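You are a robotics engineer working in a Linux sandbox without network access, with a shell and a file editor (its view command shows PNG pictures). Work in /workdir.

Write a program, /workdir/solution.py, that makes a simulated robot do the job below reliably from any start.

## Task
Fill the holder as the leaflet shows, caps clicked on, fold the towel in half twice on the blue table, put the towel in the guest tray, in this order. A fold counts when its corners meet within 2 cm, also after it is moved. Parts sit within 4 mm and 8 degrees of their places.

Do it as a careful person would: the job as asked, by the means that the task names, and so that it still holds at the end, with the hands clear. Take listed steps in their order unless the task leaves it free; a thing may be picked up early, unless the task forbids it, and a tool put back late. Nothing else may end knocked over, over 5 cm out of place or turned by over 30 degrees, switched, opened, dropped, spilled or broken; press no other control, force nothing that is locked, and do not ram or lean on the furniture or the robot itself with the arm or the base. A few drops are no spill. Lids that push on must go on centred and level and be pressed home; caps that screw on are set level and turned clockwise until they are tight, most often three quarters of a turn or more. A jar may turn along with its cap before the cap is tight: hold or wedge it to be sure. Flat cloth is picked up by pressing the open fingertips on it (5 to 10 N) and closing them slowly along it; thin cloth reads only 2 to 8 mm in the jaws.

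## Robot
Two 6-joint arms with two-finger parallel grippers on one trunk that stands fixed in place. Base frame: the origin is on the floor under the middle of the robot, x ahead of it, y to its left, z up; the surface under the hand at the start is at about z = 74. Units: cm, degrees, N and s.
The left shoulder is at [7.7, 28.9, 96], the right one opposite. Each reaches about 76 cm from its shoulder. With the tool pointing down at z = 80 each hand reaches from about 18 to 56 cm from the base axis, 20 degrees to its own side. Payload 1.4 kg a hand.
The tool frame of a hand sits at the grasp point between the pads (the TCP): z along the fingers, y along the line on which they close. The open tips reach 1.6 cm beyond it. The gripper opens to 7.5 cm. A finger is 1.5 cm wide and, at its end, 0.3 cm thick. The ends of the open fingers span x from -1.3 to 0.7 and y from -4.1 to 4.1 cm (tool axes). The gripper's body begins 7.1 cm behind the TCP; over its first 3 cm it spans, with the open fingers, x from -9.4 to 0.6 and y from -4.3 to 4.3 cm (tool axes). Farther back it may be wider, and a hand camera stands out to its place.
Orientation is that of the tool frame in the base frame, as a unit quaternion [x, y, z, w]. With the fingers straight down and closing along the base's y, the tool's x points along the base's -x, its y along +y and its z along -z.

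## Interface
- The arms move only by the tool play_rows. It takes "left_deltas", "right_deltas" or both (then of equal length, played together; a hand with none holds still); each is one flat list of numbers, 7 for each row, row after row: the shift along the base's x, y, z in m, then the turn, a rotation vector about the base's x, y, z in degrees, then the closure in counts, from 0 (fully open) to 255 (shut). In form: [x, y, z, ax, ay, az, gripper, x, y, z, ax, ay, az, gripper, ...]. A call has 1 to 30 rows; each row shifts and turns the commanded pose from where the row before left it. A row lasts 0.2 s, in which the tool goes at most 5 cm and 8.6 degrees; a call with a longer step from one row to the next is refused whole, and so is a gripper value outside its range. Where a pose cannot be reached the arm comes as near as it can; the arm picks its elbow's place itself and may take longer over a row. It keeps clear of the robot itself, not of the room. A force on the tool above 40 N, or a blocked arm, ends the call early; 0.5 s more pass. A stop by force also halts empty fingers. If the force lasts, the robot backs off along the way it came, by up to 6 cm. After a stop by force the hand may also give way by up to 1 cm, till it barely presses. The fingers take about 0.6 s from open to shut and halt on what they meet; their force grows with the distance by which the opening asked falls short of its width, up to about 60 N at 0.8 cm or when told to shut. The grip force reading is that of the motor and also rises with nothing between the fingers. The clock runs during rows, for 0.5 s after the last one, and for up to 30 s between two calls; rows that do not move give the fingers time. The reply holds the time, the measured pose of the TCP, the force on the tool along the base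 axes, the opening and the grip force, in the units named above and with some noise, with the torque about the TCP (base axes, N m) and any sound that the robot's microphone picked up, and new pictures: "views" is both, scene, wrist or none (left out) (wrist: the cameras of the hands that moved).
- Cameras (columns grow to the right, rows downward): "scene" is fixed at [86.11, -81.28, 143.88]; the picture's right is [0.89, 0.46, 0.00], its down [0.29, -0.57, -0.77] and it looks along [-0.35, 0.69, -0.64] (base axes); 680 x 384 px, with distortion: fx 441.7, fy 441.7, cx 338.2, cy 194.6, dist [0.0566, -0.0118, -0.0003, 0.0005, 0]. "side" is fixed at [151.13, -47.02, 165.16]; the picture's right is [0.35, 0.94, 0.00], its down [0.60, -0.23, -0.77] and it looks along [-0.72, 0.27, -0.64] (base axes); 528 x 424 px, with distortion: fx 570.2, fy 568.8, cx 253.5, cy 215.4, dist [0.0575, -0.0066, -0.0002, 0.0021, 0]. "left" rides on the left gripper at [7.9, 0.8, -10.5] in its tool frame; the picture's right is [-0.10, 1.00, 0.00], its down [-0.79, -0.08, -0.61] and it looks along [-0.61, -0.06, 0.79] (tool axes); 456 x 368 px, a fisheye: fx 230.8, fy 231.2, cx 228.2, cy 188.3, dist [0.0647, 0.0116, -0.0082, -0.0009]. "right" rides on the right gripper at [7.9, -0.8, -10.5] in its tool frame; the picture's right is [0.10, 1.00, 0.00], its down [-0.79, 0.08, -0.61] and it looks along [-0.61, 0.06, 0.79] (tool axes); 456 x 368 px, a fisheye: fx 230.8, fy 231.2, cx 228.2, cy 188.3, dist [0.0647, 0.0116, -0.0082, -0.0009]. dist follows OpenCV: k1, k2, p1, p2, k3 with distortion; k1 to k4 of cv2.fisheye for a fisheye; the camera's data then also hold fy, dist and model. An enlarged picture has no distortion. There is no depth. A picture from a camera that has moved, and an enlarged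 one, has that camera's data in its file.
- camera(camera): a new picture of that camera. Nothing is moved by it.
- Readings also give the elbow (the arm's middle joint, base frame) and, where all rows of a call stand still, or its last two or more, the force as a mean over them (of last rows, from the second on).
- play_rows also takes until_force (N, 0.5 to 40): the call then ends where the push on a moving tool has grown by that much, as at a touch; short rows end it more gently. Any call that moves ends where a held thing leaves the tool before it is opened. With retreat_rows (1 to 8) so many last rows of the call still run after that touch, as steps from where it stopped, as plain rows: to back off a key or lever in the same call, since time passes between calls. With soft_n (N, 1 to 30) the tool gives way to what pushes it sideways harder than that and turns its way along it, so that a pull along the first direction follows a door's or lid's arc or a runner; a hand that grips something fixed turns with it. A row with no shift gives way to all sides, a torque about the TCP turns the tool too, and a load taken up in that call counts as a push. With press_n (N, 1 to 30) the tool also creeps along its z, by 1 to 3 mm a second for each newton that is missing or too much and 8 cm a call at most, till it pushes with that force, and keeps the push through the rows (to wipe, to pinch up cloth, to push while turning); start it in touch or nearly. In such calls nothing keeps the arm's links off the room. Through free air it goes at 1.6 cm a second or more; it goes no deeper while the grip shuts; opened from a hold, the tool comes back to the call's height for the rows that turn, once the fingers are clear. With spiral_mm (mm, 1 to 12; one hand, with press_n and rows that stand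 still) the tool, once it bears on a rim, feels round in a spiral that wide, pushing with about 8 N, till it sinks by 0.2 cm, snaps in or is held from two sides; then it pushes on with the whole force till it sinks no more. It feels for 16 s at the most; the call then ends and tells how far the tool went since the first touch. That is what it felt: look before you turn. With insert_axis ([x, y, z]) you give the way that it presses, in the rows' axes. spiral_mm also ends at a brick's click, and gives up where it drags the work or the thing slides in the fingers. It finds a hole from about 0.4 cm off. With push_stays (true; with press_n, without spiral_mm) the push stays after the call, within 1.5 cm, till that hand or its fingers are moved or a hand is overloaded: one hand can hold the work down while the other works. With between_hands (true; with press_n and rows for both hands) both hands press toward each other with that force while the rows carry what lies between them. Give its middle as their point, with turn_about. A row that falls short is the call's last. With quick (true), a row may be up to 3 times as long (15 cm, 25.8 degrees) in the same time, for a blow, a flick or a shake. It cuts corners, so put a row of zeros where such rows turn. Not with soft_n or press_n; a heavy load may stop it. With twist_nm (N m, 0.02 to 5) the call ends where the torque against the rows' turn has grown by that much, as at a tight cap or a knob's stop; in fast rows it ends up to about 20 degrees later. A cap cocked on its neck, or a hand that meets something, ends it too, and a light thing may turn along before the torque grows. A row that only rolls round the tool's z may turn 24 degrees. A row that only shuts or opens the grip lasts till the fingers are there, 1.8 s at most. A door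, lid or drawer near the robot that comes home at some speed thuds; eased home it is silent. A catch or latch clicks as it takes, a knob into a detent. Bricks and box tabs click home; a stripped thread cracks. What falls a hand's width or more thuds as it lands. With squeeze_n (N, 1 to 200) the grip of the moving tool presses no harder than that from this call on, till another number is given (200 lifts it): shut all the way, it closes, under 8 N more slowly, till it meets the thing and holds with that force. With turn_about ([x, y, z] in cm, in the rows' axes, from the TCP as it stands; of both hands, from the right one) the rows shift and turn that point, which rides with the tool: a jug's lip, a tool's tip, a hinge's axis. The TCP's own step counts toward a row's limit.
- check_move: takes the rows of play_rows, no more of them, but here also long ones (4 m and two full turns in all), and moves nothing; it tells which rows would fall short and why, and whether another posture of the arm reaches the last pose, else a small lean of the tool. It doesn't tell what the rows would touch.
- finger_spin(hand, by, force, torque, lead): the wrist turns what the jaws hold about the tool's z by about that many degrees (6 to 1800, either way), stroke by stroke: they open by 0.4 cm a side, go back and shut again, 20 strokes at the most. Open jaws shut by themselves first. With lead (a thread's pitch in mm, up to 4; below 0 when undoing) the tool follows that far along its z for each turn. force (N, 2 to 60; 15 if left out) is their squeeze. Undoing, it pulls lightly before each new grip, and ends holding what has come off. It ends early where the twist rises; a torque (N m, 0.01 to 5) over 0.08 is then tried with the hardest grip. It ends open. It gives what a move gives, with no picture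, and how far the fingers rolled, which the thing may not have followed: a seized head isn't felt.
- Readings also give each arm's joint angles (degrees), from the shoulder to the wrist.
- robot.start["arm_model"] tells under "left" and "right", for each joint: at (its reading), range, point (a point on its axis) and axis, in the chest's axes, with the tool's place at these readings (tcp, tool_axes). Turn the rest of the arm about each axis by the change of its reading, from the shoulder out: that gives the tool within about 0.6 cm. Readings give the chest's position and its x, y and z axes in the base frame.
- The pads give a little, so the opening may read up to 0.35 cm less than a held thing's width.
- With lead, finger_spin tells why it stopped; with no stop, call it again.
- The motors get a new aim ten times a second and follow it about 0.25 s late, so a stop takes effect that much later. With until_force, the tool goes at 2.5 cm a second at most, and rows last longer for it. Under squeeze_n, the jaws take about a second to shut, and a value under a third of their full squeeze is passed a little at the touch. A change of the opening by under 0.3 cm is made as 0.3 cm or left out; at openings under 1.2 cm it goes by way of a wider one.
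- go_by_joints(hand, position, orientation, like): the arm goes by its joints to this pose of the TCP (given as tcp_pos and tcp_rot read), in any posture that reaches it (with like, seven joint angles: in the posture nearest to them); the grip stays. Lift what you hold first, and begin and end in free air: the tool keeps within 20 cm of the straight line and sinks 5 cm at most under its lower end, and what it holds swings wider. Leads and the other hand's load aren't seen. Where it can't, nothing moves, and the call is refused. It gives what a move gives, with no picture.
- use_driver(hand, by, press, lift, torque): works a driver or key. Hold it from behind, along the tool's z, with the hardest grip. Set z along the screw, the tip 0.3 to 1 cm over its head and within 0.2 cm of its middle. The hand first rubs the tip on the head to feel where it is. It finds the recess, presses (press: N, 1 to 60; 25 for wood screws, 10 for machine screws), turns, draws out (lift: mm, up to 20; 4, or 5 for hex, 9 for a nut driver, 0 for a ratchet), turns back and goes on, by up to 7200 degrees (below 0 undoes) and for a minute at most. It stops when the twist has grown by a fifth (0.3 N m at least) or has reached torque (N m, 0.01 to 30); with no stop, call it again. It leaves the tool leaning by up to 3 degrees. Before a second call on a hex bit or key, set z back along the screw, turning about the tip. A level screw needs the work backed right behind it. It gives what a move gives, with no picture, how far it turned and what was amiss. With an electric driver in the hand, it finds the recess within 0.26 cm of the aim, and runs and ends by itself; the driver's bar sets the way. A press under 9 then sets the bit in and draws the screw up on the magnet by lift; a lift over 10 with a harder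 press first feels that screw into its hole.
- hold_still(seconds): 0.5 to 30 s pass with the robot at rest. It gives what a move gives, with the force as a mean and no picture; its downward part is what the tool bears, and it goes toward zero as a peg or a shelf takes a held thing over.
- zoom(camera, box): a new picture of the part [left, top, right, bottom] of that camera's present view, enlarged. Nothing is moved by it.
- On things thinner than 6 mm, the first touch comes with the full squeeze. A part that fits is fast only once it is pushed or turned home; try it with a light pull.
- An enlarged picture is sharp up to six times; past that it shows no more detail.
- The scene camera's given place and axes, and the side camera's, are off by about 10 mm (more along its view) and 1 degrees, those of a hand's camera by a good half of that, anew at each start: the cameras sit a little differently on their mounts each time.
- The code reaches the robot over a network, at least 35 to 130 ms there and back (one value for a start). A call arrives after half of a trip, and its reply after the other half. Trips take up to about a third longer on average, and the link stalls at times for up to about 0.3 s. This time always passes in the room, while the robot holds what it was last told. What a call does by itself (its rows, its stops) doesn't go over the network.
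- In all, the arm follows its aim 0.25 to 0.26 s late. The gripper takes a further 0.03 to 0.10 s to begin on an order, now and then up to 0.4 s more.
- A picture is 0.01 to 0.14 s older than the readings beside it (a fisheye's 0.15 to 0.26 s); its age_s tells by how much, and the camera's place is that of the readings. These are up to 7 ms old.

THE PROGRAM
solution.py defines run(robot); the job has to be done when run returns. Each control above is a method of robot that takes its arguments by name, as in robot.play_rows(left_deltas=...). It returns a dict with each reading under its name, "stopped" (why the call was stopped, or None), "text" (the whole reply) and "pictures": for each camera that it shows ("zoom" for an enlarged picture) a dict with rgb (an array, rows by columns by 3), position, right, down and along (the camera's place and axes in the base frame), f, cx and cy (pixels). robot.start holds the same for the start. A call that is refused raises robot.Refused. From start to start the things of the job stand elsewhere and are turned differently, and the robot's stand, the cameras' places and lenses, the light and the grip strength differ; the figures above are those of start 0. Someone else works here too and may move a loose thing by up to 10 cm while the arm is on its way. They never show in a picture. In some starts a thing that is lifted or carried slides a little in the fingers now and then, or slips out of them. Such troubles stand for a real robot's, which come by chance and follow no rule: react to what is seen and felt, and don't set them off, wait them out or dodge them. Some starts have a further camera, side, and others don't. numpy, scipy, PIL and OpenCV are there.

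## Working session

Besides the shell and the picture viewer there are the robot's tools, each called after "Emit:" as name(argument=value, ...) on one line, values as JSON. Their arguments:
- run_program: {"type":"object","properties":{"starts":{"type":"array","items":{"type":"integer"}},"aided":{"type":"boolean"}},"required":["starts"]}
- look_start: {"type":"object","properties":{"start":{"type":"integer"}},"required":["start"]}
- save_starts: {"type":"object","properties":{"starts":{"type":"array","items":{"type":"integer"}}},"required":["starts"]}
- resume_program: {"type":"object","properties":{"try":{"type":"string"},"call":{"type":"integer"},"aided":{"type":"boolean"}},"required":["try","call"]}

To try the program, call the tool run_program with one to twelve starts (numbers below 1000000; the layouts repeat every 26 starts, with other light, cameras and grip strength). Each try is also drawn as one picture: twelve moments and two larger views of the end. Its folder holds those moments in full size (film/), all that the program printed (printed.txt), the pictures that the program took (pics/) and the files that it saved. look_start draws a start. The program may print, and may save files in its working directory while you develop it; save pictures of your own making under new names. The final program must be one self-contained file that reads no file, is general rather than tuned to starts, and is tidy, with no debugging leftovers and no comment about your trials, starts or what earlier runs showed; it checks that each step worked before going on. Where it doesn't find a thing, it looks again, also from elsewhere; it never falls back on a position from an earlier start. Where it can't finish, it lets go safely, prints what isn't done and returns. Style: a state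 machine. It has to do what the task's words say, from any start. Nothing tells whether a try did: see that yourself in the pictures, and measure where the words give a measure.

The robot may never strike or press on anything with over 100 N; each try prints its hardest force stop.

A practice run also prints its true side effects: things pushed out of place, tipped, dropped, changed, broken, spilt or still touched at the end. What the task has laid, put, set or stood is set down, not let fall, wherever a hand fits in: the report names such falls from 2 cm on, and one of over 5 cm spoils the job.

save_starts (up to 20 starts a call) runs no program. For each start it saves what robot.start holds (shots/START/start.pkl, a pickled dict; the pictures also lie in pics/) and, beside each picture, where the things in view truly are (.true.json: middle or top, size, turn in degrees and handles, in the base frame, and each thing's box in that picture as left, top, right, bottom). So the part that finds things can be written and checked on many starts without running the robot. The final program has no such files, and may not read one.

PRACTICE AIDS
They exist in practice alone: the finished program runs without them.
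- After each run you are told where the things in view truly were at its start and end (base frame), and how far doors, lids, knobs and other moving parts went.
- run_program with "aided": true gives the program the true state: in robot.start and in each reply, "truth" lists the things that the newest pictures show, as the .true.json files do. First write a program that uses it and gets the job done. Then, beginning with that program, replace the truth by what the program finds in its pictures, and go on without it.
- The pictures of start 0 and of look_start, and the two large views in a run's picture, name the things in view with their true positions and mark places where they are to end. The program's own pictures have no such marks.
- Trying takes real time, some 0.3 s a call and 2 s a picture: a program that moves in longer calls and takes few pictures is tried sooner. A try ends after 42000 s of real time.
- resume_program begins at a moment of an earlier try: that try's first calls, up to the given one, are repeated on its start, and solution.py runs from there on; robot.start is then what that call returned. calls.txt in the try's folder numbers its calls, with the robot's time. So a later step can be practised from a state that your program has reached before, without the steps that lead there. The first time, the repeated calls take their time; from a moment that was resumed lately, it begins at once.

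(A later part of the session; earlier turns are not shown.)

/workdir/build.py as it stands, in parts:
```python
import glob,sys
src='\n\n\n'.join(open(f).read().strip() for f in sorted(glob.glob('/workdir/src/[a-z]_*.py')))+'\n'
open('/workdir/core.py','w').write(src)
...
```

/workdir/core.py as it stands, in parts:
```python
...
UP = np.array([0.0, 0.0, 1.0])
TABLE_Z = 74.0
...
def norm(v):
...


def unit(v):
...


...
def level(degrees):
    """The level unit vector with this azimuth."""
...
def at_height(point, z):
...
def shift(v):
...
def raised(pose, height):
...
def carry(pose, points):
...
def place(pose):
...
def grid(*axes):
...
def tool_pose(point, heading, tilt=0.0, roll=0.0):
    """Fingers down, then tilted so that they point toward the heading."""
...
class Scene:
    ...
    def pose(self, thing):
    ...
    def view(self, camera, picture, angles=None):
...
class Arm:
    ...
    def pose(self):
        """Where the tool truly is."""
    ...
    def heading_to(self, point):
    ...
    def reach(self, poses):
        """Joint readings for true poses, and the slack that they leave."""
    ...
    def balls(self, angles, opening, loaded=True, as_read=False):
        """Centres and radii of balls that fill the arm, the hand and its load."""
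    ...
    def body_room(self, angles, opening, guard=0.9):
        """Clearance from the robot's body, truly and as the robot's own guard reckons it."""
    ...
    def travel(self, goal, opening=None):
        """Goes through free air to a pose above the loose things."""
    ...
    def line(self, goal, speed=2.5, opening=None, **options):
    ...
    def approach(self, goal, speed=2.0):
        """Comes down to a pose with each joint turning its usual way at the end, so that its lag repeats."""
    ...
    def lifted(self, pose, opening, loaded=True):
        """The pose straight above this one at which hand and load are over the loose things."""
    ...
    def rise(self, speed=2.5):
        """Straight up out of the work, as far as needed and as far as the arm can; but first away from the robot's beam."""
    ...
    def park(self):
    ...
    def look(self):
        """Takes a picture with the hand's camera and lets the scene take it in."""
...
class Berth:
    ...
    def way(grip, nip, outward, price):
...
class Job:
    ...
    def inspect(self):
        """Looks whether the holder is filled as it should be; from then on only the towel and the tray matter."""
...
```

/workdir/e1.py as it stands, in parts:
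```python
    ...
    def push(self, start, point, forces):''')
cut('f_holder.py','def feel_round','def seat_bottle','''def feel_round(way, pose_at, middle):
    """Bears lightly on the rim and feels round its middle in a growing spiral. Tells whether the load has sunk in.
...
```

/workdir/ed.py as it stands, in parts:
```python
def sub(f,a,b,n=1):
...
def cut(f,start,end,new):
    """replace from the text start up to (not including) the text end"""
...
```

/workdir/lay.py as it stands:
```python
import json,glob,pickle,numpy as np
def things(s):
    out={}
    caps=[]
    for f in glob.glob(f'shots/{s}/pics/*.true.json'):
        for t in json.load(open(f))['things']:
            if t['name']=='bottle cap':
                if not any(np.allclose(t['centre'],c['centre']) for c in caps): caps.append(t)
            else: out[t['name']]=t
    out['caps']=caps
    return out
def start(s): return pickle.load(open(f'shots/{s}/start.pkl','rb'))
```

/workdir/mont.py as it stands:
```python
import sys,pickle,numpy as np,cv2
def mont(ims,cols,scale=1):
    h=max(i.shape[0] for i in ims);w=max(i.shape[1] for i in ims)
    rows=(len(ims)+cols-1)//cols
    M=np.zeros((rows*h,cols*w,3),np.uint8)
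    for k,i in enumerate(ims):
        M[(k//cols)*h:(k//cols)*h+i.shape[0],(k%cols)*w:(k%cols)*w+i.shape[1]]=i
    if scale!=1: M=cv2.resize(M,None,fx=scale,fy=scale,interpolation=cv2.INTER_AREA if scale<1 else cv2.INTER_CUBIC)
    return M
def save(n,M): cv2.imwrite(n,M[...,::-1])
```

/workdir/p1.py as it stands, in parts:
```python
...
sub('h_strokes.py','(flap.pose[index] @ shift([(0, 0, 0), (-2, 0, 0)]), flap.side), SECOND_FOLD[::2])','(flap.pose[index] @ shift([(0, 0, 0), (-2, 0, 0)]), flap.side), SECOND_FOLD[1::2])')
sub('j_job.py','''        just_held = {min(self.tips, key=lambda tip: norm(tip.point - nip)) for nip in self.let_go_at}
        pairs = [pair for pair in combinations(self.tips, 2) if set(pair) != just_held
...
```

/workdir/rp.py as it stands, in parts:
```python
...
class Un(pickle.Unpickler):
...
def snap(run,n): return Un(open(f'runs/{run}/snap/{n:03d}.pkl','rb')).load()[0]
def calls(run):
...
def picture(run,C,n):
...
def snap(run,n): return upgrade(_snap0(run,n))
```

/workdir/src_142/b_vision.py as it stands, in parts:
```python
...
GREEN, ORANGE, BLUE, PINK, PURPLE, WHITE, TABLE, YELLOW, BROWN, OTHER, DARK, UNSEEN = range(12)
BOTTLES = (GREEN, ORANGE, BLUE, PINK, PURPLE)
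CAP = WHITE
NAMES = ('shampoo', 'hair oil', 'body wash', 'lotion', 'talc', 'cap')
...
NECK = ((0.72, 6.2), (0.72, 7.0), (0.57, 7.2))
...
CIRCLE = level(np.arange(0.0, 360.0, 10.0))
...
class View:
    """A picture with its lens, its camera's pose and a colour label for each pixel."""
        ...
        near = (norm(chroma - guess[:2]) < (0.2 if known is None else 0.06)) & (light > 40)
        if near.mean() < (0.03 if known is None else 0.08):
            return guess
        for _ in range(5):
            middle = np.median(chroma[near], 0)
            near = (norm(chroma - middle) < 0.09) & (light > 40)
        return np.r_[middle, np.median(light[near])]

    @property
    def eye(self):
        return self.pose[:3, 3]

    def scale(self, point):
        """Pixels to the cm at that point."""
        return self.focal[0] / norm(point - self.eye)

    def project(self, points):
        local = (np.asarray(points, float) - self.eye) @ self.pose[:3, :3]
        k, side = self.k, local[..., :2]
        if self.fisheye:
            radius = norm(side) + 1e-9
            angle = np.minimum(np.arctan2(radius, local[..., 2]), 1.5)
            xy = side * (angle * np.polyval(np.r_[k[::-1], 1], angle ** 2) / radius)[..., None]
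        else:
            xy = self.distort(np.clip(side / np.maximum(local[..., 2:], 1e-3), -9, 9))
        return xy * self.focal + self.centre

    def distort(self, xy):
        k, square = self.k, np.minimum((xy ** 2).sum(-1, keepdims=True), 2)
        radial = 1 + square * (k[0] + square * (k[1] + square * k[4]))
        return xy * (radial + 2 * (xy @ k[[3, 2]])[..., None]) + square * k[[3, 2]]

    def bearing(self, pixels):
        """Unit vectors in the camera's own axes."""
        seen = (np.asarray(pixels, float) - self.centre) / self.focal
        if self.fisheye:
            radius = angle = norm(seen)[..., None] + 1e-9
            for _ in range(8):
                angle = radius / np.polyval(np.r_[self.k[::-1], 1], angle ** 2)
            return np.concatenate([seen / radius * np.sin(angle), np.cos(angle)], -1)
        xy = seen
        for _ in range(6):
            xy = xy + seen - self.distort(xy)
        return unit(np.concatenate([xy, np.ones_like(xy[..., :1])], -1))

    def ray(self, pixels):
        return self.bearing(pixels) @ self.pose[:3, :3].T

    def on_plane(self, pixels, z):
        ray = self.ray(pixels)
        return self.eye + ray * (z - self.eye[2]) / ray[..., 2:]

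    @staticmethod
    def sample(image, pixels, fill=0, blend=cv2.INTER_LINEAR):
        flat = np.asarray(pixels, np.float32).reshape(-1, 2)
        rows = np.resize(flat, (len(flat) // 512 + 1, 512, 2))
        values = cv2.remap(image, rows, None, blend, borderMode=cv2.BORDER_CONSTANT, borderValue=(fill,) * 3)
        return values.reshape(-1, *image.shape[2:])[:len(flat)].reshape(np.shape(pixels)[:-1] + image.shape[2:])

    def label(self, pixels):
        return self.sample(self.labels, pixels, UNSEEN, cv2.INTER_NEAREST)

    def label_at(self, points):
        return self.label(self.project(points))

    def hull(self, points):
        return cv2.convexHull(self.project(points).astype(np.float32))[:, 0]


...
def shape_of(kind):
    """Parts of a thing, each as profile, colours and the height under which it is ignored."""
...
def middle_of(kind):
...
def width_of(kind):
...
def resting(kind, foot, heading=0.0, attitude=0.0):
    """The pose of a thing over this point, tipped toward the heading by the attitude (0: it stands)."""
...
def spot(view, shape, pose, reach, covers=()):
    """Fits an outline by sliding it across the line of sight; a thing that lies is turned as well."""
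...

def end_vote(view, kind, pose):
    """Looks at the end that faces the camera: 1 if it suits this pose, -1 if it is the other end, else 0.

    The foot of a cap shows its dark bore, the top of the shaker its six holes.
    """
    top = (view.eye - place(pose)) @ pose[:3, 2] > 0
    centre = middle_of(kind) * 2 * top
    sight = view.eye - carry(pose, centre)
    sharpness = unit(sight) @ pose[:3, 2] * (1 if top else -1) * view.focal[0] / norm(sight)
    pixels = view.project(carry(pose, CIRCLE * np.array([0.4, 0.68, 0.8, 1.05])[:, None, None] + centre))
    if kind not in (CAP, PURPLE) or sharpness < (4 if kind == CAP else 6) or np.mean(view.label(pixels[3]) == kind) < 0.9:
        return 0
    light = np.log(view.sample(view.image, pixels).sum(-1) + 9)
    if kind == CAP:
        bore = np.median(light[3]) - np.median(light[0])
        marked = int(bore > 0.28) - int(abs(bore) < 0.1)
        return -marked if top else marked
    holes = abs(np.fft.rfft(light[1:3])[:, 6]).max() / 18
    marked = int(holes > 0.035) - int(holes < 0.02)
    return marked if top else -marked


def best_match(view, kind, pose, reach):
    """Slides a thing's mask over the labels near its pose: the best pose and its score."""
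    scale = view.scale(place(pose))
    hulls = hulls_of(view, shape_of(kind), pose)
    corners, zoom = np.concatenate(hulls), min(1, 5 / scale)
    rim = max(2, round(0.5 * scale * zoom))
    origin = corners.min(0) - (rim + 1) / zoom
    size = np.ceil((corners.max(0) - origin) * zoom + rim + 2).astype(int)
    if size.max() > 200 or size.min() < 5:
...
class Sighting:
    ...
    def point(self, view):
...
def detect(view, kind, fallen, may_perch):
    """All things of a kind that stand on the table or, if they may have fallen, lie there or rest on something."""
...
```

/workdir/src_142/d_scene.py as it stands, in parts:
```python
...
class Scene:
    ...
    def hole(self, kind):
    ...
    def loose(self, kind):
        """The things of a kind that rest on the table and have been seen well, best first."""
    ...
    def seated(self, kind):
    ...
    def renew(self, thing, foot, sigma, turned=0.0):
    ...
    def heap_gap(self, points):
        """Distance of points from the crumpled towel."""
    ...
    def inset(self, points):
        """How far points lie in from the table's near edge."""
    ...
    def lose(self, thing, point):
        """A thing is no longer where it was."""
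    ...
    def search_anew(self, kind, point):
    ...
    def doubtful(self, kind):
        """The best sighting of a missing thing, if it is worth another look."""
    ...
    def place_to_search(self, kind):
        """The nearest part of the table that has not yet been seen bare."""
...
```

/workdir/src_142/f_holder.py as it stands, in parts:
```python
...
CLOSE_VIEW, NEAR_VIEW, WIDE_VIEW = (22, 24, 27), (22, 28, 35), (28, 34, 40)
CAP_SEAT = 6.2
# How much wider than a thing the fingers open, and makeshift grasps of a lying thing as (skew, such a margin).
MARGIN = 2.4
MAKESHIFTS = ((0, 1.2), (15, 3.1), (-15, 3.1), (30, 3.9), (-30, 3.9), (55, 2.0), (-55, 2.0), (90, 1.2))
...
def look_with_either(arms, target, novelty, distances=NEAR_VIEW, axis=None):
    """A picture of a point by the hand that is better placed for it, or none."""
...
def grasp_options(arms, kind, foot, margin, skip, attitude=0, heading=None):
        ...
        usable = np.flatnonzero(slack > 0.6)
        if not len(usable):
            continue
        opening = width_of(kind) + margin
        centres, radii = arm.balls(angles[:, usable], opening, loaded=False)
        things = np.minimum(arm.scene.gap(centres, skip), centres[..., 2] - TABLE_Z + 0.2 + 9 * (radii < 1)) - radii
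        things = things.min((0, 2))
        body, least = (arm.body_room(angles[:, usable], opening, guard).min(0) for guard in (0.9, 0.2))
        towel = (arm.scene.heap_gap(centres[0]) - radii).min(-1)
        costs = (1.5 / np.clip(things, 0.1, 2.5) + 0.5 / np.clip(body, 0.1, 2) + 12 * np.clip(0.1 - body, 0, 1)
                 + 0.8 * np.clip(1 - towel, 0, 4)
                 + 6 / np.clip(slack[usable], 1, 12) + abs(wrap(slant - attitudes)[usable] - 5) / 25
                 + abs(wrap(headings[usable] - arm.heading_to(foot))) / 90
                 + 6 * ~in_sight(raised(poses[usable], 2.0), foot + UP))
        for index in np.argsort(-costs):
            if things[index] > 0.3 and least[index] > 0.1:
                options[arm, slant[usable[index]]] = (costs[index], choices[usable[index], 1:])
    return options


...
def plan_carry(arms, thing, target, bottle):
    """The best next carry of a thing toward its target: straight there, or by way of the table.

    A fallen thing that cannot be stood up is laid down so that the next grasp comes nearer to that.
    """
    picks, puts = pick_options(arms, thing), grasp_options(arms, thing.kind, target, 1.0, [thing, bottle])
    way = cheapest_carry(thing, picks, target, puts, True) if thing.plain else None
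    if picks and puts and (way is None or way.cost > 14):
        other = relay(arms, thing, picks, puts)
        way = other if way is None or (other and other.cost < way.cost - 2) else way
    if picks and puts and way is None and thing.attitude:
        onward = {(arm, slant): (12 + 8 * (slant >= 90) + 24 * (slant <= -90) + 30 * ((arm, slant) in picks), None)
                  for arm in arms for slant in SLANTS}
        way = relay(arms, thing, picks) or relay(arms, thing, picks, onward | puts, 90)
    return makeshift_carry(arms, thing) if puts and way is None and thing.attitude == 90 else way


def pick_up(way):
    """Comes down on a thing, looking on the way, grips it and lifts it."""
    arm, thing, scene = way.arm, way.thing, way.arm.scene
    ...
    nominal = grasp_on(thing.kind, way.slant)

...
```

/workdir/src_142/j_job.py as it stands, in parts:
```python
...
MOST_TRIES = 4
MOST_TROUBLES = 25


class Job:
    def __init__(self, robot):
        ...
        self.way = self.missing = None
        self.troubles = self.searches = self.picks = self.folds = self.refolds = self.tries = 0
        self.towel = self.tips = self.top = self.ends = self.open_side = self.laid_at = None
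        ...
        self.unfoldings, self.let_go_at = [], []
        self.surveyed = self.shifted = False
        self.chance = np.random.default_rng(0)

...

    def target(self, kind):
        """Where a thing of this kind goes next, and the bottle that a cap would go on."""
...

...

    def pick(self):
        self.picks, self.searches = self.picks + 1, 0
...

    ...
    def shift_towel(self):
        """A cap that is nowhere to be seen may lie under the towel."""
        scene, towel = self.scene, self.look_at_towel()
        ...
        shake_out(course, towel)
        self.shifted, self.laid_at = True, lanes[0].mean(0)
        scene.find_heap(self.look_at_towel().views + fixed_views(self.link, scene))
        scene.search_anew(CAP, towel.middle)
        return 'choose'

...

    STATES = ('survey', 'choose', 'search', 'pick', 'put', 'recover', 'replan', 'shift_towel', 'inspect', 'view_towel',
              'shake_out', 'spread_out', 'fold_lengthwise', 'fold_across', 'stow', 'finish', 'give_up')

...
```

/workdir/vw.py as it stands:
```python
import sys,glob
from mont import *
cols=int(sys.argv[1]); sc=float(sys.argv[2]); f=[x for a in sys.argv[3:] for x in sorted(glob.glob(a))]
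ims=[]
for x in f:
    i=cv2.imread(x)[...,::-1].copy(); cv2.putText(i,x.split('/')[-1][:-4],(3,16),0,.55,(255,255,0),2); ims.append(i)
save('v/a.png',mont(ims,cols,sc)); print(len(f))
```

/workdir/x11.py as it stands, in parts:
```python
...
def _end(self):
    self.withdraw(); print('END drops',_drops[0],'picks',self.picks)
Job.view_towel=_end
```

```bash
cd /workdir; python - <<'E'
import sys; sys.path.insert(0,'/workdir')
from ed import *
cut('b_vision.py','def end_vote(','def best_match','''def neck_shows(view, kind, end, outward):
    """1 if a white neck stands out from this end of a lying bottle, -1 if the end is plainly bare, else 0."""
    aside = unit(np.cross(outward, view.eye - end))
    labels = view.label_at(end + grid([0, -1.1, 1.1], np.linspace(-0.8, 1, 19)) @ [aside, outward]).reshape(3, -1)
    clear = np.mean(labels[1:] == kind) > 0.25 and np.isin(labels[1:], (WHITE, YELLOW, DARK, UNSEEN)).mean() < 0.2
    if not clear or abs(outward[2]) > 0.5 or view.scale(end) < 6:
        return 0
    white = np.isin(labels[0], (WHITE, OTHER)).mean()
    return int(white > 0.35) - int(white < 0.12)


def end_vote(view, kind, pose):
    """Looks at the end that faces the camera: 1 if it suits this pose, -1 if it is the other end, else 0.

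    The foot of a cap shows its dark bore, the top of the shaker its six holes, that of a bottle its neck.
    """
    top = (view.eye - place(pose)) @ pose[:3, 2] > 0
    centre, sense = middle_of(kind) * 2 * top, 1 if top else -1
    if kind not in (CAP, PURPLE):
        return sense * neck_shows(view, kind, carry(pose, UP * NECK[0][1] * top), sense * pose[:3, 2])
    sight = view.eye - carry(pose, centre)
    sharpness = sense * unit(sight) @ pose[:3, 2] * view.focal[0] / norm(sight)
    pixels = view.project(carry(pose, CIRCLE * np.array([0.4, 0.68, 0.8, 1.05])[:, None, None] + centre))
    if sharpness < (4 if kind == CAP else 6) or np.mean(view.label(pixels[3]) == kind) < 0.9:
        return 0
    light = np.log(view.sample(view.image, pixels).sum(-1) + 9)
    if kind == CAP:
        bore = np.median(light[3]) - np.median(light[0])
        return sense * (int(abs(bore) < 0.1) - int(bore > 0.28))
    holes = abs(np.fft.rfft(light[1:3])[:, 6]).max() / 18
    return sense * (int(holes > 0.035) - int(holes < 0.02))


''')
E
python build.py; cat > q53.py <<'E'
from rp import *
import collections
tiles=[]; R=collections.Counter()
for d in sorted(glob.glob('runs/14[12]_*')):
    run=d[5:]; C=calls(run); T=[]; per=collections.Counter()
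    for n,c in C.items():
        T=c[2].get('truth') or T
        if c[0]!='camera' or n>400: continue
        for t in T:
            k=next((i for i in range(4) if NAMES[i] in t['name']),None)
            if k is None or not 85<t.get('tilt',0)<95 or t['centre'][2]>75.8: continue
            key=(k,round(t['centre'][0]/3),round(t['centre'][1]/3))
            cam,pic=picture(run,C,n); v=View(pic); p=np.array(t['centre'])
            if v.scale(p)<6: continue
            for s in detect(v,k,True,lambda *a:False):
                q=s.point(v)
                if s.attitude!=90 or norm(q-p)>5: continue
                V=[end_vote(v,k,spot(v,shape_of(k),resting(k,at_height(q,74),s.heading+h,90),0.6)[0]) for h in(0,180)]
                R[tuple(V)]+=1
                if V[0]<0 or V[1]>0 or (V==[0,0] and per[key]<1):
                    per[key]+=1
                    cc=v.project(q); z=50/(5*v.scale(q)); M=np.array([[z,0,50-cc[0]*z],[0,z,50-cc[1]*z]]); a=cv2.warpAffine(pic['rgb'],M,(100,100))
                    e=(v.project(q+4.6*level(s.heading))-cc)*z+50; cv2.circle(a,tuple(e.astype(int).tolist()),2,(255,0,0),-1); cv2.putText(a,'%d %d'%tuple(V),(2,12),0,.45,(255,255,0),1); tiles.append(a)
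print(R)
tiles=tiles[:48]; tiles+=[tiles[0]*0]*(-len(tiles)%12)
cv2.imwrite('v/a.png',np.concatenate([np.concatenate(tiles[i:i+12],1) for i in range(0,len(tiles),12)])[...,::-1])
E
python q53.py
```

```text
Counter({(1, -1): 76, (0, 0): 7, (1, 0): 5, (0, -1): 4, (-1, -1): 1})
```

View /workdir/v/a.png

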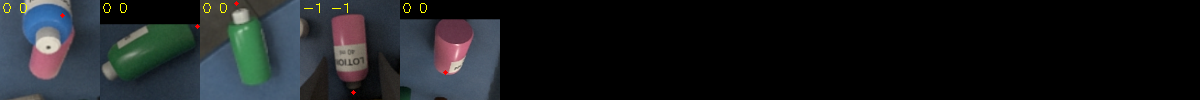

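```bash
cd /workdir; python - <<'E'
import sys; sys.path.insert(0,'/workdir')
from ed import *
sub('b_vision.py','''    white = np.isin(labels[0], (WHITE, OTHER)).mean()
    return int(white > 0.35) - int(white < 0.12)
''','''    return int(np.isin(labels[0], (WHITE, OTHER)).mean() > 0.35) - int(np.isin(labels[0], (kind, TABLE)).mean() > 0.85)
''')
sub('f_holder.py',"""            if things[index] > 0.3 and least[index] > 0.1:
""","""            snags = attitude and foot[2] < TABLE_Z + 0.7 and towel[index] < -0.3
            if things[index] > 0.3 and least[index] > 0.1 and not snags:
""")
sub('f_holder.py','''def pick_up(way):
''','''def rake_strokes(arm, thing):
    """Strokes of the fingertips that draw a thing toward open table, each as its cost, first pose and last pose."""
    scene, radius, shares = arm.scene, width_of(thing.kind) / 2, np.linspace(0, 1, 4)[:, None]
    foot, core = scene.foot(thing), carry(scene.pose(thing), np.outer([0.45, 1, 1.6], middle_of(thing.kind)))
    swivel, tilt, lead = grid([-70, -35, 0, 35, 70], [0, 25, 45, 60], radius + np.array([1.5, 3, 4.5])).T
    heading = arm.heading_to(foot) + swivel
    for along in level(np.arange(0, 360, 30)):
        track = core + RAKE_LENGTH * shares[..., None] * along
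        room = np.min([scene.gap(track, [thing]), scene.heap_gap(track), scene.inset(track)], (0, 2))
        if room.min() < min(room[0], radius + 0.5) - 0.3:
            continue
        first = tool_pose(foot + 0.7 * UP - np.outer(lead, along), heading, tilt) @ shift(-1.6 * UP)
        stroke = shift((shares * (lead - radius + RAKE_LENGTH))[..., None] * along) @ first
        angles, slack = arm.reach(np.r_[raised(first, 9 * shares), stroke, raised(stroke[-1], 9 * shares)])
        usable = np.flatnonzero(slack.min(0) > 0.6)
        for index in usable:
            centres, radii = arm.balls(angles[:, index], radius)
            gap = np.minimum(scene.gap(centres, [thing]), scene.heap_gap(centres))
            gap[:4] = np.minimum(gap[:4], norm(centres[:4, :, None] - core).min(-1) - radius)
            gap = min((gap - radii).min(), arm.body_room(angles[:, index], radius).min())
            if gap > 0.3:
                remote = min(abs(norm((track[-1, 1] - either.linkage.base)[:2]) - 34) for either in (arm, arm.other))
                cost = 1 / gap + remote / 2 - min(room[-1], 7) - 4 * abs(level(heading[index]) @ along)
                yield cost, first[index], stroke[-1, index]


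def rake(arm, thing, first, last):
    opening = width_of(thing.kind) / 2
    arm.other.park()
    arm.rise()
    arm.travel(arm.lifted(first, opening), opening)
    arm.look()
    arm.approach(raised(first, 4.0))
    arm.look()
    arm.scene.lose(thing, place(last))
    arm.line(first, 1.0)
    arm.line(last, 0.6)
    arm.rise()
    arm.look()


def pick_up(way):
''')
sub('f_holder.py',"CAP_SEAT = 6.2\n","CAP_SEAT = 6.2\nRAKE_LENGTH = 8.0\n")
sub('f_holder.py',"""        usable = np.flatnonzero(slack.min(0) > 0.6)
        for index in usable:
""","""        for index in np.flatnonzero(slack.min(0) > 0.6):
""")
cut('j_job.py','    def target(self, kind):','    def pick(self):','''    @property
    def wanted(self):
        """The kinds of bottle that are not yet in the holder, the far end first."""
        return [kind for kind in BOTTLES[::-1] if not self.scene.seated(kind)]

    @property
    def uncapped(self):
        return [bottle for bottle in map(self.scene.seated, BOTTLES[3::-1]) if bottle and not bottle.capped]

    def target(self, kind):
        """Where a thing of this kind goes next, and the bottle that a cap would go on."""
        if kind != CAP:
            return self.scene.hole(kind), None
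        return self.scene.foot(self.uncapped[0]) + CAP_SEAT * UP, self.uncapped[0]

    def choose(self):
        """Bottles first, then caps. A thing that cannot soon be found or gripped waits till the rest is done."""
        scene, stages = self.scene, (self.wanted, [CAP] * bool(self.uncapped))
        if not any(stages):
            return 'inspect'
        if self.picks >= MOST_PICKS:
            return 'give_up'
        self.missing = next((kind for kinds in stages for kind in kinds if not scene.loose(kind)), None)
        for kinds in stages:
            if self.missing in kinds and self.searches < SHORT_SEARCH:
                return 'search'
            ways = (plan_carry(self.arms, thing, *self.target(kind)) for kind in kinds for thing in scene.loose(kind))
            self.way = min(filter(None, ways), key=lambda way: way.cost - way.thing.urgency, default=None)
            if self.way:
                return 'pick'
        return 'work_free' if self.missing is None else 'search'

    def search(self):
        """Takes another look at a doubtful sighting, lengthwise if the thing lies, or else at unseen table."""
        scene, thing = self.scene, self.scene.doubtful(self.missing)
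        self.searches += 1
        if self.searches > SHORT_SEARCH + 8 * bool(thing) and not self.shifts:
            return 'shift_towel'
        target = carry(scene.pose(thing), middle_of(thing.kind)) if thing else scene.place_to_search(self.missing)
        if target is None or self.searches > LONG_SEARCH:
            return 'give_up' if self.searches > SHORT_SEARCH else 'choose'
        if thing:
            thing.checks += 1
        end_unclear = thing and not thing.oriented
        if not (end_unclear and look_with_either(self.arms, target, 1.0, CLOSE_VIEW, level(scene.heading(thing)))):
            look_with_either(self.arms, target, 1.0 if thing else 0.3)
        return 'choose'

    def work_free(self):
        """None of the things that are left can be gripped: one is drawn into the open, or the towel is taken away."""
        scene = self.scene
        things = [thing for kind in self.wanted + [CAP] for thing in scene.loose(kind)]
        strokes = ((cost, arm, thing, *poses) for arm in self.arms for thing in things
                   for cost, *poses in rake_strokes(arm, thing))
        stroke = min(strokes, key=lambda stroke: stroke[0], default=None)
        self.picks, self.searches = self.picks + 4, 0
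        if self.shifts < 2 and scene.heap_gap(np.array([scene.foot(thing) + UP for thing in things])).min() < (3 if stroke else 9):
            return 'shift_towel'
        if stroke:
            rake(*stroke[1:])
        for thing in [] if stroke else things:
            scene.lose(thing, scene.foot(thing))
        return 'choose'

''')
sub('j_job.py',"MOST_TROUBLES = 25\n","MOST_TROUBLES = 25\nMOST_PICKS = 60\nSHORT_SEARCH, LONG_SEARCH = 12, 50\n")
sub('j_job.py',"self.picks = self.folds","self.picks = self.shifts = self.folds")
sub('j_job.py',"self.surveyed = self.shifted = False","self.surveyed = False")
sub('j_job.py','''        """A cap that is nowhere to be seen may lie under the towel."""''','''        """A thing that is nowhere to be seen may lie under the towel, and one beside it may be out of the fingers' reach."""''')
sub('j_job.py',"self.shifted, self.laid_at = True, lanes[0].mean(0)","self.shifts, self.laid_at = self.shifts + 1, lanes[0].mean(0)")
sub('j_job.py',"        scene.search_anew(CAP, towel.middle)\n","        for kind in self.wanted + [CAP]:\n            scene.search_anew(kind, towel.middle)\n")
sub('j_job.py',"""    STATES = ('survey', 'choose', 'search', 'pick', 'put', 'recover', 'replan', 'shift_towel', 'inspect', 'view_towel',
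              'shake_out',""","""    STATES = ('survey', 'choose', 'search', 'pick', 'put', 'recover', 'replan', 'work_free', 'shift_towel', 'inspect',
              'view_towel', 'shake_out',""")
sub('d_scene.py','''    @property
    def z(self):''','''    @property
    def urgency(self):
        """What has fallen onto something goes first, and the far end of the holder is filled before the near one."""
        return 80 * self.perched + 6 * self.kind - 5 * self.failures

    @property
    def z(self):''')
E
python build.py; python lint.py; cat > q54.py <<'E'
from rp import *
import time
for run in sys.argv[1:]:
    n=[int(l.split()[3]) for l in open(f'runs/{run}/log.txt') if l.startswith('== choose')][-1]
    j=snap(run,n); sc=j.scene; print(run,n)
    for t in [t for k in j.wanted+[CAP] for t in sc.loose(k)]:
        for it in range(5):
            if t.kind==CAP and not j.uncapped: break
            w=plan_carry(j.arms,t,*j.target(t.kind))
            if w: print('  ',NAMES[t.kind],'way',w.arm.hand,w.slant,w.rough); break
            t0=time.time(); S=sorted(((c,a.hand,f,l) for a in j.arms for c,f,l in rake_strokes(a,t)),key=lambda s:s[0])
            print('  ',NAMES[t.kind],sc.foot(t),round(sc.heading(t)),t.attitude,'heap %.1f'%sc.heap_gap((sc.foot(t)+UP)[None])[0],len(S),'%.1fs'%(time.time()-t0),[(round(c,1),h,place(f),place(l),f[:3,2]) for c,h,f,l in S[:1]])
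            if not S: break
            sc.renew(t,sc.foot(t)+8*unit(place(S[0][3])-place(S[0][2])),0.1)
E
python q54.py 142_start402 142_start410 142_start411
```

```text
unused []
long [(3077, 131)] 48
142_start402 315
   talc [ 48.9  -23.68  73.94] 49 90 heap 2.3 0 0.7s []
   cap way right 30.0 False
   cap way right 45.0 False
   cap way right 20.0 False
   cap way right 38.0 False
142_start410 247
   cap [ 44.32 -35.02  74.  ] 0 0 heap 7.2 0 1.7s []
142_start411 173
   shampoo [63.54 11.07 74.  ] -150 90 heap 7.2 0 0.4s []
   cap way left 45.0 False
   cap way left 45.0 False
   cap way right 30.0 False
   cap way right 38.0 False
```

```bash
cd /workdir; cat > q55.py <<'E'
from rp import *
import inspect
src=inspect.getsource(rake_strokes).replace("        if room.min() <","        print(along[:2],room,end=' ')\n        if room.min() <").replace("            continue","            print();continue").replace("        for index in np.flat","        print((slack.min(0)>.6).sum(),slack.max(1).round())\n        for index in np.flat").replace("            if gap > 0.3:","            print('%.1f'%gap,end=' ')\n            if gap > 0.3:")
exec(src,core.__dict__)
run=sys.argv[1]
n=[int(l.split()[3]) for l in open(f'runs/{run}/log.txt') if l.startswith('== choose')][-1]
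j=snap(run,n); sc=j.scene; t=[t for k in j.wanted+[CAP] for t in sc.loose(k)][0]
list(core.rake_strokes(j.arms[int(sys.argv[2])],t)); print(place(sc.leaflet),sc.tray[:2,3])
E
python q55.py 142_start411 0; python q55.py 142_start410 1 | cut -c1-200; python vw.py 2 1 runs/142_start411/film/*end*.png 2>/dev/null || ls runs/142_start411/film
```

```text
[1. 0.] [2.24 2.13 2.3  2.47] 12 [48. 50. 53. 57. 48. 45. 33. 21. 21. 22. 22. 21.]
-0.8 -0.8 -0.8 -0.8 -0.8 -0.8 -0.8 -0.8 -0.8 -1.5 -1.5 -1.5 [0.87 0.5 ] [2.24 3.44 4.92 5.92] 15 [48. 51. 52. 51. 48. 43. 35. 26. 26. 27. 27. 26.]
-1.2 -0.8 -0.8 -0.9 -0.8 -0.8 -0.8 -0.8 -0.8 -0.8 -0.8 -0.8 -0.8 -0.8 -0.8 [0.5  0.87] [2.24 4.35 3.31 1.95] 18 [42. 43. 43. 42. 42. 41. 38. 34. 34. 35. 35. 34.]
-1.4 -0.9 -0.8 -1.3 -1.1 -0.8 -1.4 -0.8 -0.8 -1.5 -0.8 -0.8 -1.0 -0.8 -0.8 -2.0 -2.0 -2.0 [0. 1.] [ 2.24  4.11  1.45 -0.1 ] 
[-0.5   0.87] [2.24 4.53 2.83 2.52] 17 [33. 33. 33. 32. 33. 40. 47. 45. 45. 50. 54. 53.]
-0.8 -1.7 -2.6 -1.3 -1.7 -2.6 -0.9 -2.1 -3.1 -1.2 -2.1 -3.0 -1.2 -2.2 -1.7 -2.4 -3.5 [-0.87  0.5 ] [2.24 4.63 3.97 1.99] 15 [31. 31. 31. 30. 31. 40. 48. 48. 48. 48. 52. 58.]
-0.8 -0.8 -1.3 -0.8 -0.8 -1.1 -0.8 -1.8 -1.3 -1.0 -1.2 -0.9 -2.8 -3.8 -3.8 [-1.  0.] [2.24 3.58 3.19 1.92] 15 [31. 31. 31. 31. 31. 40. 48. 48. 48. 48. 53. 57.]
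-1.2 -1.3 -1.3 -0.8 -1.0 -0.8 -0.8 -1.2 -0.8 -0.8 -1.6 -0.9 -1.5 -1.5 -1.5 [-0.87 -0.5 ] [ 2.24  2.3   1.84 -0.5 ] 
[-0.5  -0.87] [2.24 1.25 0.96 2.03] 
[-0. -1.] [ 2.24  0.4  -1.24 -1.63] 
[ 0.5  -0.87] [ 2.24  0.33 -1.37 -3.59] 
[ 0.87 -0.5 ] [ 2.24  0.78 -0.41 -1.59] 
[ 61.44 -12.91  74.  ] [ 43.88 -44.23]
[1. 0.] [-1.23 -1.49 -2.42 -2.42] 
[0.87 0.5 ] [-1.23 -0.78 -1.49  0.43] 60 [53. 51. 53. 56. 53. 55. 58. 54. 54. 55. 56. 57.]
-2.1 -2.1 -1.9 -2.2 -2.0 -1.9 -2.2 -2.0 -1.8 -2.2 -2.1 -1.8 -2.1 -2.0 -1.7 -2.0 -1.8 -1.6 -2.0 -1.7 -1.6 -2.0 -1.6 -1.5 -2.1 -1.7 -1.7 -1.9 -1.7 -1.7 -1.8 -1.8 -1.8 -1.9 -1.9 -1.9 -2.1 -2.1 -1.8 -2.0 
-1.3 -1.2 -1.2 -1.2 -1.0 -1.2 -1.1 -1.0 -1.5 -1.3 -1.0 -1.6 -1.5 -1.2 -1.4 -1.5 -1.2 -1.4 -1.5 -1.2 -1.4 -1.4 -1.2 -1.4 -1.5 -1.2 -1.4 -1.4 -1.2 -1.3 -1.4 -1.2 -1.2 -1.5 -1.2 -1.1 -1.2 -1.2 -1.2 -1.2 
-1.2 -1.3 -1.7 -1.0 -1.2 -1.7 -0.9 -1.2 -1.6 -1.1 -1.1 -1.5 -1.4 -1.2 -1.4 -1.4 -1.0 -1.3 -1.3 -1.0 -1.5 -1.5 -1.5 -1.7 -1.4 -1.2 -1.4 -1.5 -1.2 -1.4 -1.5 -1.2 -1.4 -1.5 -1.2 -1.4 -1.3 -1.3 -1.6 -1.3 
-2.1 -2.1 -2.1 -2.0 -2.3 -2.3 -2.0 -2.4 -2.4 -1.9 -2.6 -2.6 -1.8 -2.1 -2.1 -1.7 -2.3 -2.3 -1.6 -2.3 -2.4 -1.5 -2.3 -2.6 -1.5 -2.1 -2.1 -1.4 -2.0 -2.3 -1.4 -2.0 -2.4 -1.3 -2.1 -2.6 -2.0 -2.1 -2.1 -1.9 
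-2.1 -2.1 -2.1 -2.3 -2.3 -2.3 -2.4 -2.4 -2.4 -2.5 -2.6 -2.6 -2.1 -2.1 -2.1 -2.0 -2.3 -2.3 -2.0 -2.4 -2.4 -2.1 -2.6 -2.6 -2.1 -2.1 -2.1 -2.0 -2.3 -2.3 -2.0 -2.4 -2.4 -2.1 -2.1 -2.1 -2.2 -2.3 -2.3 -2.2 
-2.1 -2.1 -2.1 -2.3 -2.3 -2.3 -2.4 -2.4 -2.4 -2.5 -2.6 -2.6 -2.1 -2.1 -2.1 -2.0 -2.3 -2.3 -2.0 -2.4 -2.4 -2.1 -2.6 -2.6 -2.1 -2.1 -2.1 -2.0 -2.3 -2.3 -1.9 -2.4 -2.4 -2.1 -2.1 -2.1 -2.2 -2.3 -2.3 -2.2 
-2.0 -2.1 -2.1 -2.0 -2.0 -2.0 -1.9 -2.0 -1.9 -1.9 -2.0 -1.8 -1.7 -1.9 -2.1 -1.6 -1.8 -2.1 -1.5 -1.7 -2.1 -1.4 -1.7 -2.1 -1.5 -2.1 -2.1 -1.3 -2.0 -2.3 -1.2 -2.0 -2.4 -1.1 -2.1 -2.5 -1.9 -2.1 -2.1 -1.8 
-1.2 -1.3 -1.0 -0.9 -1.2 -0.8 -0.9 -1.1 -0.9 -0.9 -1.2 -1.3 -1.2 -1.7 -1.2 -1.0 -1.7 -0.9 -1.0 -1.6 -0.8 -1.0 -1.5 -0.8 -1.1 -1.6 -1.0 -1.0 -1.6 -1.1 -1.0 -1.6 -1.0 -1.0 -1.6 -1.1 -1.2 -1.2 -1.1 -1.0 
-2.0 -2.0 -2.0 -1.9 -1.9 -1.9 -1.9 -1.9 -1.9 -1.8 -1.8 -1.8 -1.7 -1.7 -1.7 -1.5 -1.5 -1.5 -1.4 -1.4 -1.4 -1.4 -1.4 -1.6 -1.4 -1.5 -1.4 -1.3 -1.6 -1.3 -1.2 -1.7 -1.2 -1.1 -1.6 -1.1 -1.9 -1.9 -1.9 -1.8 
[ 0.87 -0.5 ] [-1.23 -1.52 -2.42 -2.42] 
[71.46 11.56 74.  ] [ 57.03 -43.54]
00_0s.png
01_13s.png
02_33s.png
03_53s.png
04_80s.png
05_98s.png
06_123s.png
07_145s.png
08_172s.png
09_204s.png
10_242s.png
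11_272s.png
```

```bash
cd /workdir; python - <<'E'
import sys; sys.path.insert(0,'/workdir')
from ed import *
sub('f_holder.py',"towel = (arm.scene.heap_gap(centres[0]) - radii).min(-1)","towel = (arm.scene.heap_gap(centres[0]) - radii.clip(0, 4)).min(-1)")
sub('f_holder.py',"way.cost > 14)","way.cost > 11)")
sub('f_holder.py',"other.cost < way.cost - 2)","other.cost < way.cost - 5)")
sub('f_holder.py',"""            gap = min((gap - radii).min(), arm.body_room(angles[:, index], radius).min())
            if gap > 0.3:
""","""            gap = min((gap - radii.clip(0, 6)).min(), arm.body_room(angles[:, index], radius).min() - 0.6)
            if gap > -0.4:
""")
sub('f_holder.py',"cost = 1 / gap + remote / 2 - min(room[-1], 7) - 4 * abs(level(heading[index]) @ along)","cost = remote / 2 - 6 * min(gap, 1) - min(room[-1], 7) - 4 * abs(level(heading[index]) @ along)")
sub('j_job.py',"""        if self.shifts < 2 and scene.heap_gap(np.array([scene.foot(thing) + UP for thing in things])).min() < (3 if stroke else 9):
""","""        if self.shifts < 2 and min(scene.heap_gap(scene.foot(thing) + UP) for thing in things) < (3 if stroke else 7):
""")
E
python build.py; python lint.py; python q54.py 142_start402 142_start410 142_start411
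```

```text
unused []
long [] 47
142_start402 315
   talc [ 48.9  -23.68  73.94] 49 90 heap 2.3 0 0.7s []
   cap way right 30.0 False
   cap way right 45.0 False
   cap way right 20.0 False
   cap way right 38.0 False
142_start410 247
   cap [ 44.32 -35.02  74.  ] 0 0 heap 7.2 0 1.8s []
142_start411 173
   shampoo [63.54 11.07 74.  ] -150 90 heap 7.2 29 0.4s [(1.5, 'left', array([58.48,  8.44, 75.83]), array([68.  , 13.94, 75.83]), array([ 0.68,  0.2 , -0.71]))]
   shampoo way left -40.0 True
   cap way left 45.0 False
   cap way left 45.0 False
   cap way right 30.0 False
   cap way right 38.0 False
```

```bash
cd /workdir; python - <<'E'
import sys; sys.path.insert(0,'/workdir')
from ed import *
sub('f_holder.py',"cost = remote / 2 - 6","cost = remote - 6")
E
tail -3 x11.py | sed "s/'END drops',_drops\[0\],/'END',/" > x12.py; cat x12.py; for r in 402 410 411; do n=$(grep "^== choose" runs/142_start$r/log.txt | tail -1 | cut -d' ' -f4); echo "142_start$r/snap/$n.pkl" | tee -a resume.txt; done; python - <<'E'
from rp import *
for r,n in((402,315),(410,247),(411,173)):
    f=f'runs/142_start{r}/snap/{n}.pkl'; print(Un(open(f,'rb')).load()[1:])
E
cat >> x12.py <<'E'
_resumed=resumed
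def resumed(robot): return _resumed(robot)[0],'choose'
E
python build.py dev.py x12.py
```

```text
def _end(self):
    self.withdraw(); print('END','picks',self.picks)
Job.view_towel=_end
142_start402/snap/315.pkl
142_start410/snap/247.pkl
142_start411/snap/173.pkl
('give_up', 315)
('give_up', 247)
('give_up', 173)
```

Emit:
resume_program(try="142_start411", call=173, aided=true)

```text
start 411: the program ran to its end; ended at 504 s after 147 calls; force stops 0; side effects: none; picture: runs/143_start411/film.png
truly, at the start (base frame, cm): mini shampoo bottle middle [65.0, 15.1, 77.6], turned 95.0 degrees; mini hair oil bottle middle [32.2, 14.4, 77.6], turned 63.0 degrees; mini body wash bottle middle [47.0, 11.3, 77.6], turned -71.0 degrees; mini lotion bottle middle [45.2, 27.6, 77.6], turned -151.0 degrees; talc shaker middle [35.8, 34.3, 77.3], turned 153.0 degrees; bottle cap middle [52.1, 12.8, 74.8], turned -72.0 degrees; bottle cap middle [64.8, 20.1, 74.8], turned 69.0 degrees; bottle cap middle [37.7, 18.8, 74.8], turned -171.0 degrees; bottle cap middle [25.1, 27.8, 74.8], turned 61.0 degrees; towel middle [32.6, -11.8, 76.3], its own corners [[35.4, -2.6, 74.3], [27.5, -13.0, 74.3], [22.8, -17.1, 77.1], [41.8, -3.4, 74.3]], 23% lying open; blue table top [54.0, -7.0, 74.0], turned -90.0 degrees; tray top [43.6, -44.2, 74.5], turned -92.0 degrees; bottle holder middle [52.5, -7.0, 75.2], turned -90.0 degrees
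truly, at the end (base frame, cm): mini shampoo bottle middle [52.4, 4.3, 78.4], turned -144.0 degrees; mini hair oil bottle middle [52.4, -1.2, 78.4], turned 45.0 degrees; mini body wash bottle middle [52.5, -7.0, 78.4], turned -71.0 degrees; mini lotion bottle middle [52.6, -12.5, 78.4], turned 155.0 degrees; talc shaker middle [52.4, -18.1, 78.1], turned -71.0 degrees; bottle cap middle [52.5, -7.0, 81.9], turned -89.0 degrees; bottle cap middle [52.4, 4.3, 81.9], turned 45.0 degrees; bottle cap middle [52.6, -12.5, 81.9], turned 153.0 degrees; bottle cap middle [52.4, -1.2, 81.9], turned 96.0 degrees; towel middle [32.6, -11.8, 76.3], its own corners [[35.4, -2.6, 74.3], [27.5, -13.0, 74.3], [22.8, -17.1, 77.0], [41.8, -3.3, 74.3]], 23% lying open; blue table top [54.0, -7.0, 74.0], turned -90.0 degrees; tray top [43.6, -44.2, 74.5], turned -92.0 degrees; guest tray middle [43.6, -44.2, 75.4], turned -92.0 degrees
END picks 21
```

```bash
cd /workdir; grep -E "way |TROUBLE|work_free|rake>line" runs/143_start411/log.txt | cut -c1-150
```

```text
   way cap right slant 30.0 [57.03  0.  ] [20.43  0.  ] cost 5.4 final True at [37.53 18.61 74.  ] to [ 52.5  -12.68  81.  ]
   way cap left slant 38.0 [-20.7   0. ] [-38.65   0.  ] cost 5.6 final True at [51.99 12.63 74.  ] to [52.46 -7.16 81.  ]
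   way cap left slant 30.0 [-67.48   0.  ] [-34.19   0.  ] cost 5.6 final True at [24.91 27.52 74.  ] to [52.46 -1.57 81.  ]
== work_free call 244 real 386
248 t384 work_free>rake>approach 6  l [69.55 20.17 80.93] F[-1.7  0.2  0.2] gap 1.27/0.0 
250 t386 work_free>rake>line 6  l [69.43 20.03 76.39] F[-2.6  0.3  0.7] gap 1.27/0.0 
251 t392 work_free>rake>line 28  l [57.76 19.99 76.9 ] F[1.8 0.  1.4] gap 1.27/0.1 
== work_free call 253 real 407
257 t401 work_free>rake>approach 7  l [67.01  9.15 81.42] F[1.5 0.9 4.2] gap 1.57/0.2 
259 t404 work_free>rake>line 7  l [67.92  8.96 78.57] F[-1.3  0.4  2.7] gap 1.58/0.4 
260 t409 work_free>rake>line 24  l [58.31 14.8  75.92] F[0.8 0.  1.2] gap 1.57/0.0 
   way shampoo left slant -46.0 [ 38.11 -90.  ] [90.  0.] cost 11.1 final True at [56.01 17.16 74.  ] to [52.45  3.91 74.8 ]
   way cap left slant 20.0 [-10.42   0.  ] [-29.25   0.  ] cost 4.6 final True at [55.71 20.86 74.  ] to [52.39  4.02 81.  ]
```

Emit:
resume_program(try="142_start402", call=315, aided=true)

```text
start 402: the program ran to its end; ended at 1002 s after 272 calls; force stops 0; side effects: none; picture: runs/144_start402/film.png
truly, at the start (base frame, cm): mini shampoo bottle middle [34.0, 12.3, 77.6], turned -83.0 degrees; mini hair oil bottle middle [62.5, 10.0, 77.6], turned -25.0 degrees; mini body wash bottle middle [35.3, 3.7, 77.6], turned -104.0 degrees; mini lotion bottle middle [36.1, 24.2, 77.6], turned 137.0 degrees; talc shaker middle [65.4, 26.3, 77.3], turned -29.0 degrees; bottle cap middle [44.5, 16.1, 74.8], turned -129.0 degrees; bottle cap middle [39.1, 11.9, 74.8], turned -66.0 degrees; bottle cap middle [45.8, 22.8, 74.8], turned -29.0 degrees; bottle cap middle [51.4, 7.2, 74.8], turned 155.0 degrees; towel middle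 [40.3, -18.8, 76.5], its own corners [[37.4, -9.5, 74.3], [36.5, -22.6, 74.3], [43.6, -33.7, 77.6], [44.5, -9.0, 74.3]], 25% lying open; blue table top [59.0, -12.0, 74.0], turned -90.0 degrees; tray top [55.1, -38.5, 74.5], turned -92.0 degrees; bottle holder middle [57.5, -12.0, 75.2], turned -90.0 degrees; guest tray middle [55.1, -38.5, 75.4], turned -92.0 degrees
truly, at the end (base frame, cm): mini shampoo bottle middle [57.6, -0.9, 78.4], turned -79.0 degrees; mini hair oil bottle middle [57.4, -6.4, 78.4], turned -41.0 degrees; mini body wash bottle middle [57.4, -12.1, 78.4], turned -89.0 degrees; mini lotion bottle middle [57.5, -17.6, 78.4], turned 90.0 degrees; talc shaker middle [35.9, -14.8, 75.5], turned -56.0 degrees; bottle cap middle [57.4, -6.4, 81.9], turned -154.0 degrees; bottle cap middle [57.5, -17.6, 81.9], turned -104.0 degrees; bottle cap middle [57.6, -0.9, 81.9], turned -50.0 degrees; bottle cap middle [57.4, -12.1, 81.9], turned 116.0 degrees; towel middle [44.1, 5.7, 76.2], its own corners [[32.5, -0.5, 74.3], [43.0, 18.2, 74.5], [43.4, 9.9, 74.2], [43.2, 11.7, 78.3]], 25% lying open; blue table top [59.0, -12.0, 74.0], turned -90.0 degrees; tray top [55.1, -38.6, 74.5], turned -92.0 degrees; guest tray middle [55.1, -38.6, 75.4], turned -92.0 degrees
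Not done: the talc is not in the holder.
Not done: the towel does not lie neatly folded in the tray.
```

Emit:
resume_program(try="142_start410", call=247, aided=true)

```text
start 410: the program ran to its end; ended at 688 s after 172 calls; force stops 0; side effects: none; picture: runs/145_start410/film.png
truly, at the start (base frame, cm): mini shampoo bottle middle [59.1, 41.6, 77.6], turned 65.0 degrees; mini hair oil bottle middle [55.9, 30.5, 77.6], turned 135.0 degrees; mini body wash bottle middle [59.1, 17.7, 77.6], turned 123.0 degrees; mini lotion bottle middle [32.5, 9.7, 77.6], turned -116.0 degrees; talc shaker middle [50.0, 22.9, 77.3], turned -6.0 degrees; bottle cap middle [40.1, 33.2, 74.8], turned 152.0 degrees; bottle cap middle [48.7, 10.3, 74.8], turned -142.0 degrees; bottle cap middle [39.1, 13.4, 74.8], turned -148.0 degrees; bottle cap middle [45.5, 39.3, 74.8], turned 54.0 degrees; towel middle [34.4, -8.2, 76.4], its own corners [[36.9, 1.5, 74.3], [29.3, -9.7, 74.3], [27.1, -12.3, 78.8], [44.4, -0.4, 74.5]], 23% lying open; blue table top [59.0, -2.0, 74.0], turned -90.0 degrees; tray top [56.3, -43.2, 74.5], turned -105.0 degrees; bottle holder middle [57.5, -2.0, 75.2], turned -90.0 degrees
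truly, at the end (base frame, cm): mini shampoo bottle middle [57.6, 9.3, 78.4], turned 17.0 degrees; mini hair oil bottle middle [57.6, 3.6, 78.4], turned 92.0 degrees; mini body wash bottle middle [57.4, -1.9, 78.4], turned 104.0 degrees; mini lotion bottle middle [57.4, -7.6, 78.4], turned -132.0 degrees; talc shaker middle [57.5, -13.3, 78.1], turned -36.0 degrees; bottle cap middle [57.4, -1.9, 81.9], turned 115.0 degrees; bottle cap middle [57.6, 3.6, 81.9], turned -66.0 degrees; bottle cap middle [57.4, -7.6, 81.9], turned -174.0 degrees; bottle cap middle [62.5, 0.0, 75.3], turned -91.0 degrees; towel middle [41.6, 21.0, 76.0], its own corners [[45.9, 23.7, 74.3], [40.2, 10.2, 74.4], [34.6, 13.7, 76.7], [36.2, 25.4, 74.6]], 25% lying open; blue table top [59.0, -2.0, 74.0], turned -90.0 degrees; tray top [56.3, -43.2, 74.5], turned -105.0 degrees
Not done: the shampoo has no cap on.
Not done: the towel does not lie neatly folded in the tray.
```

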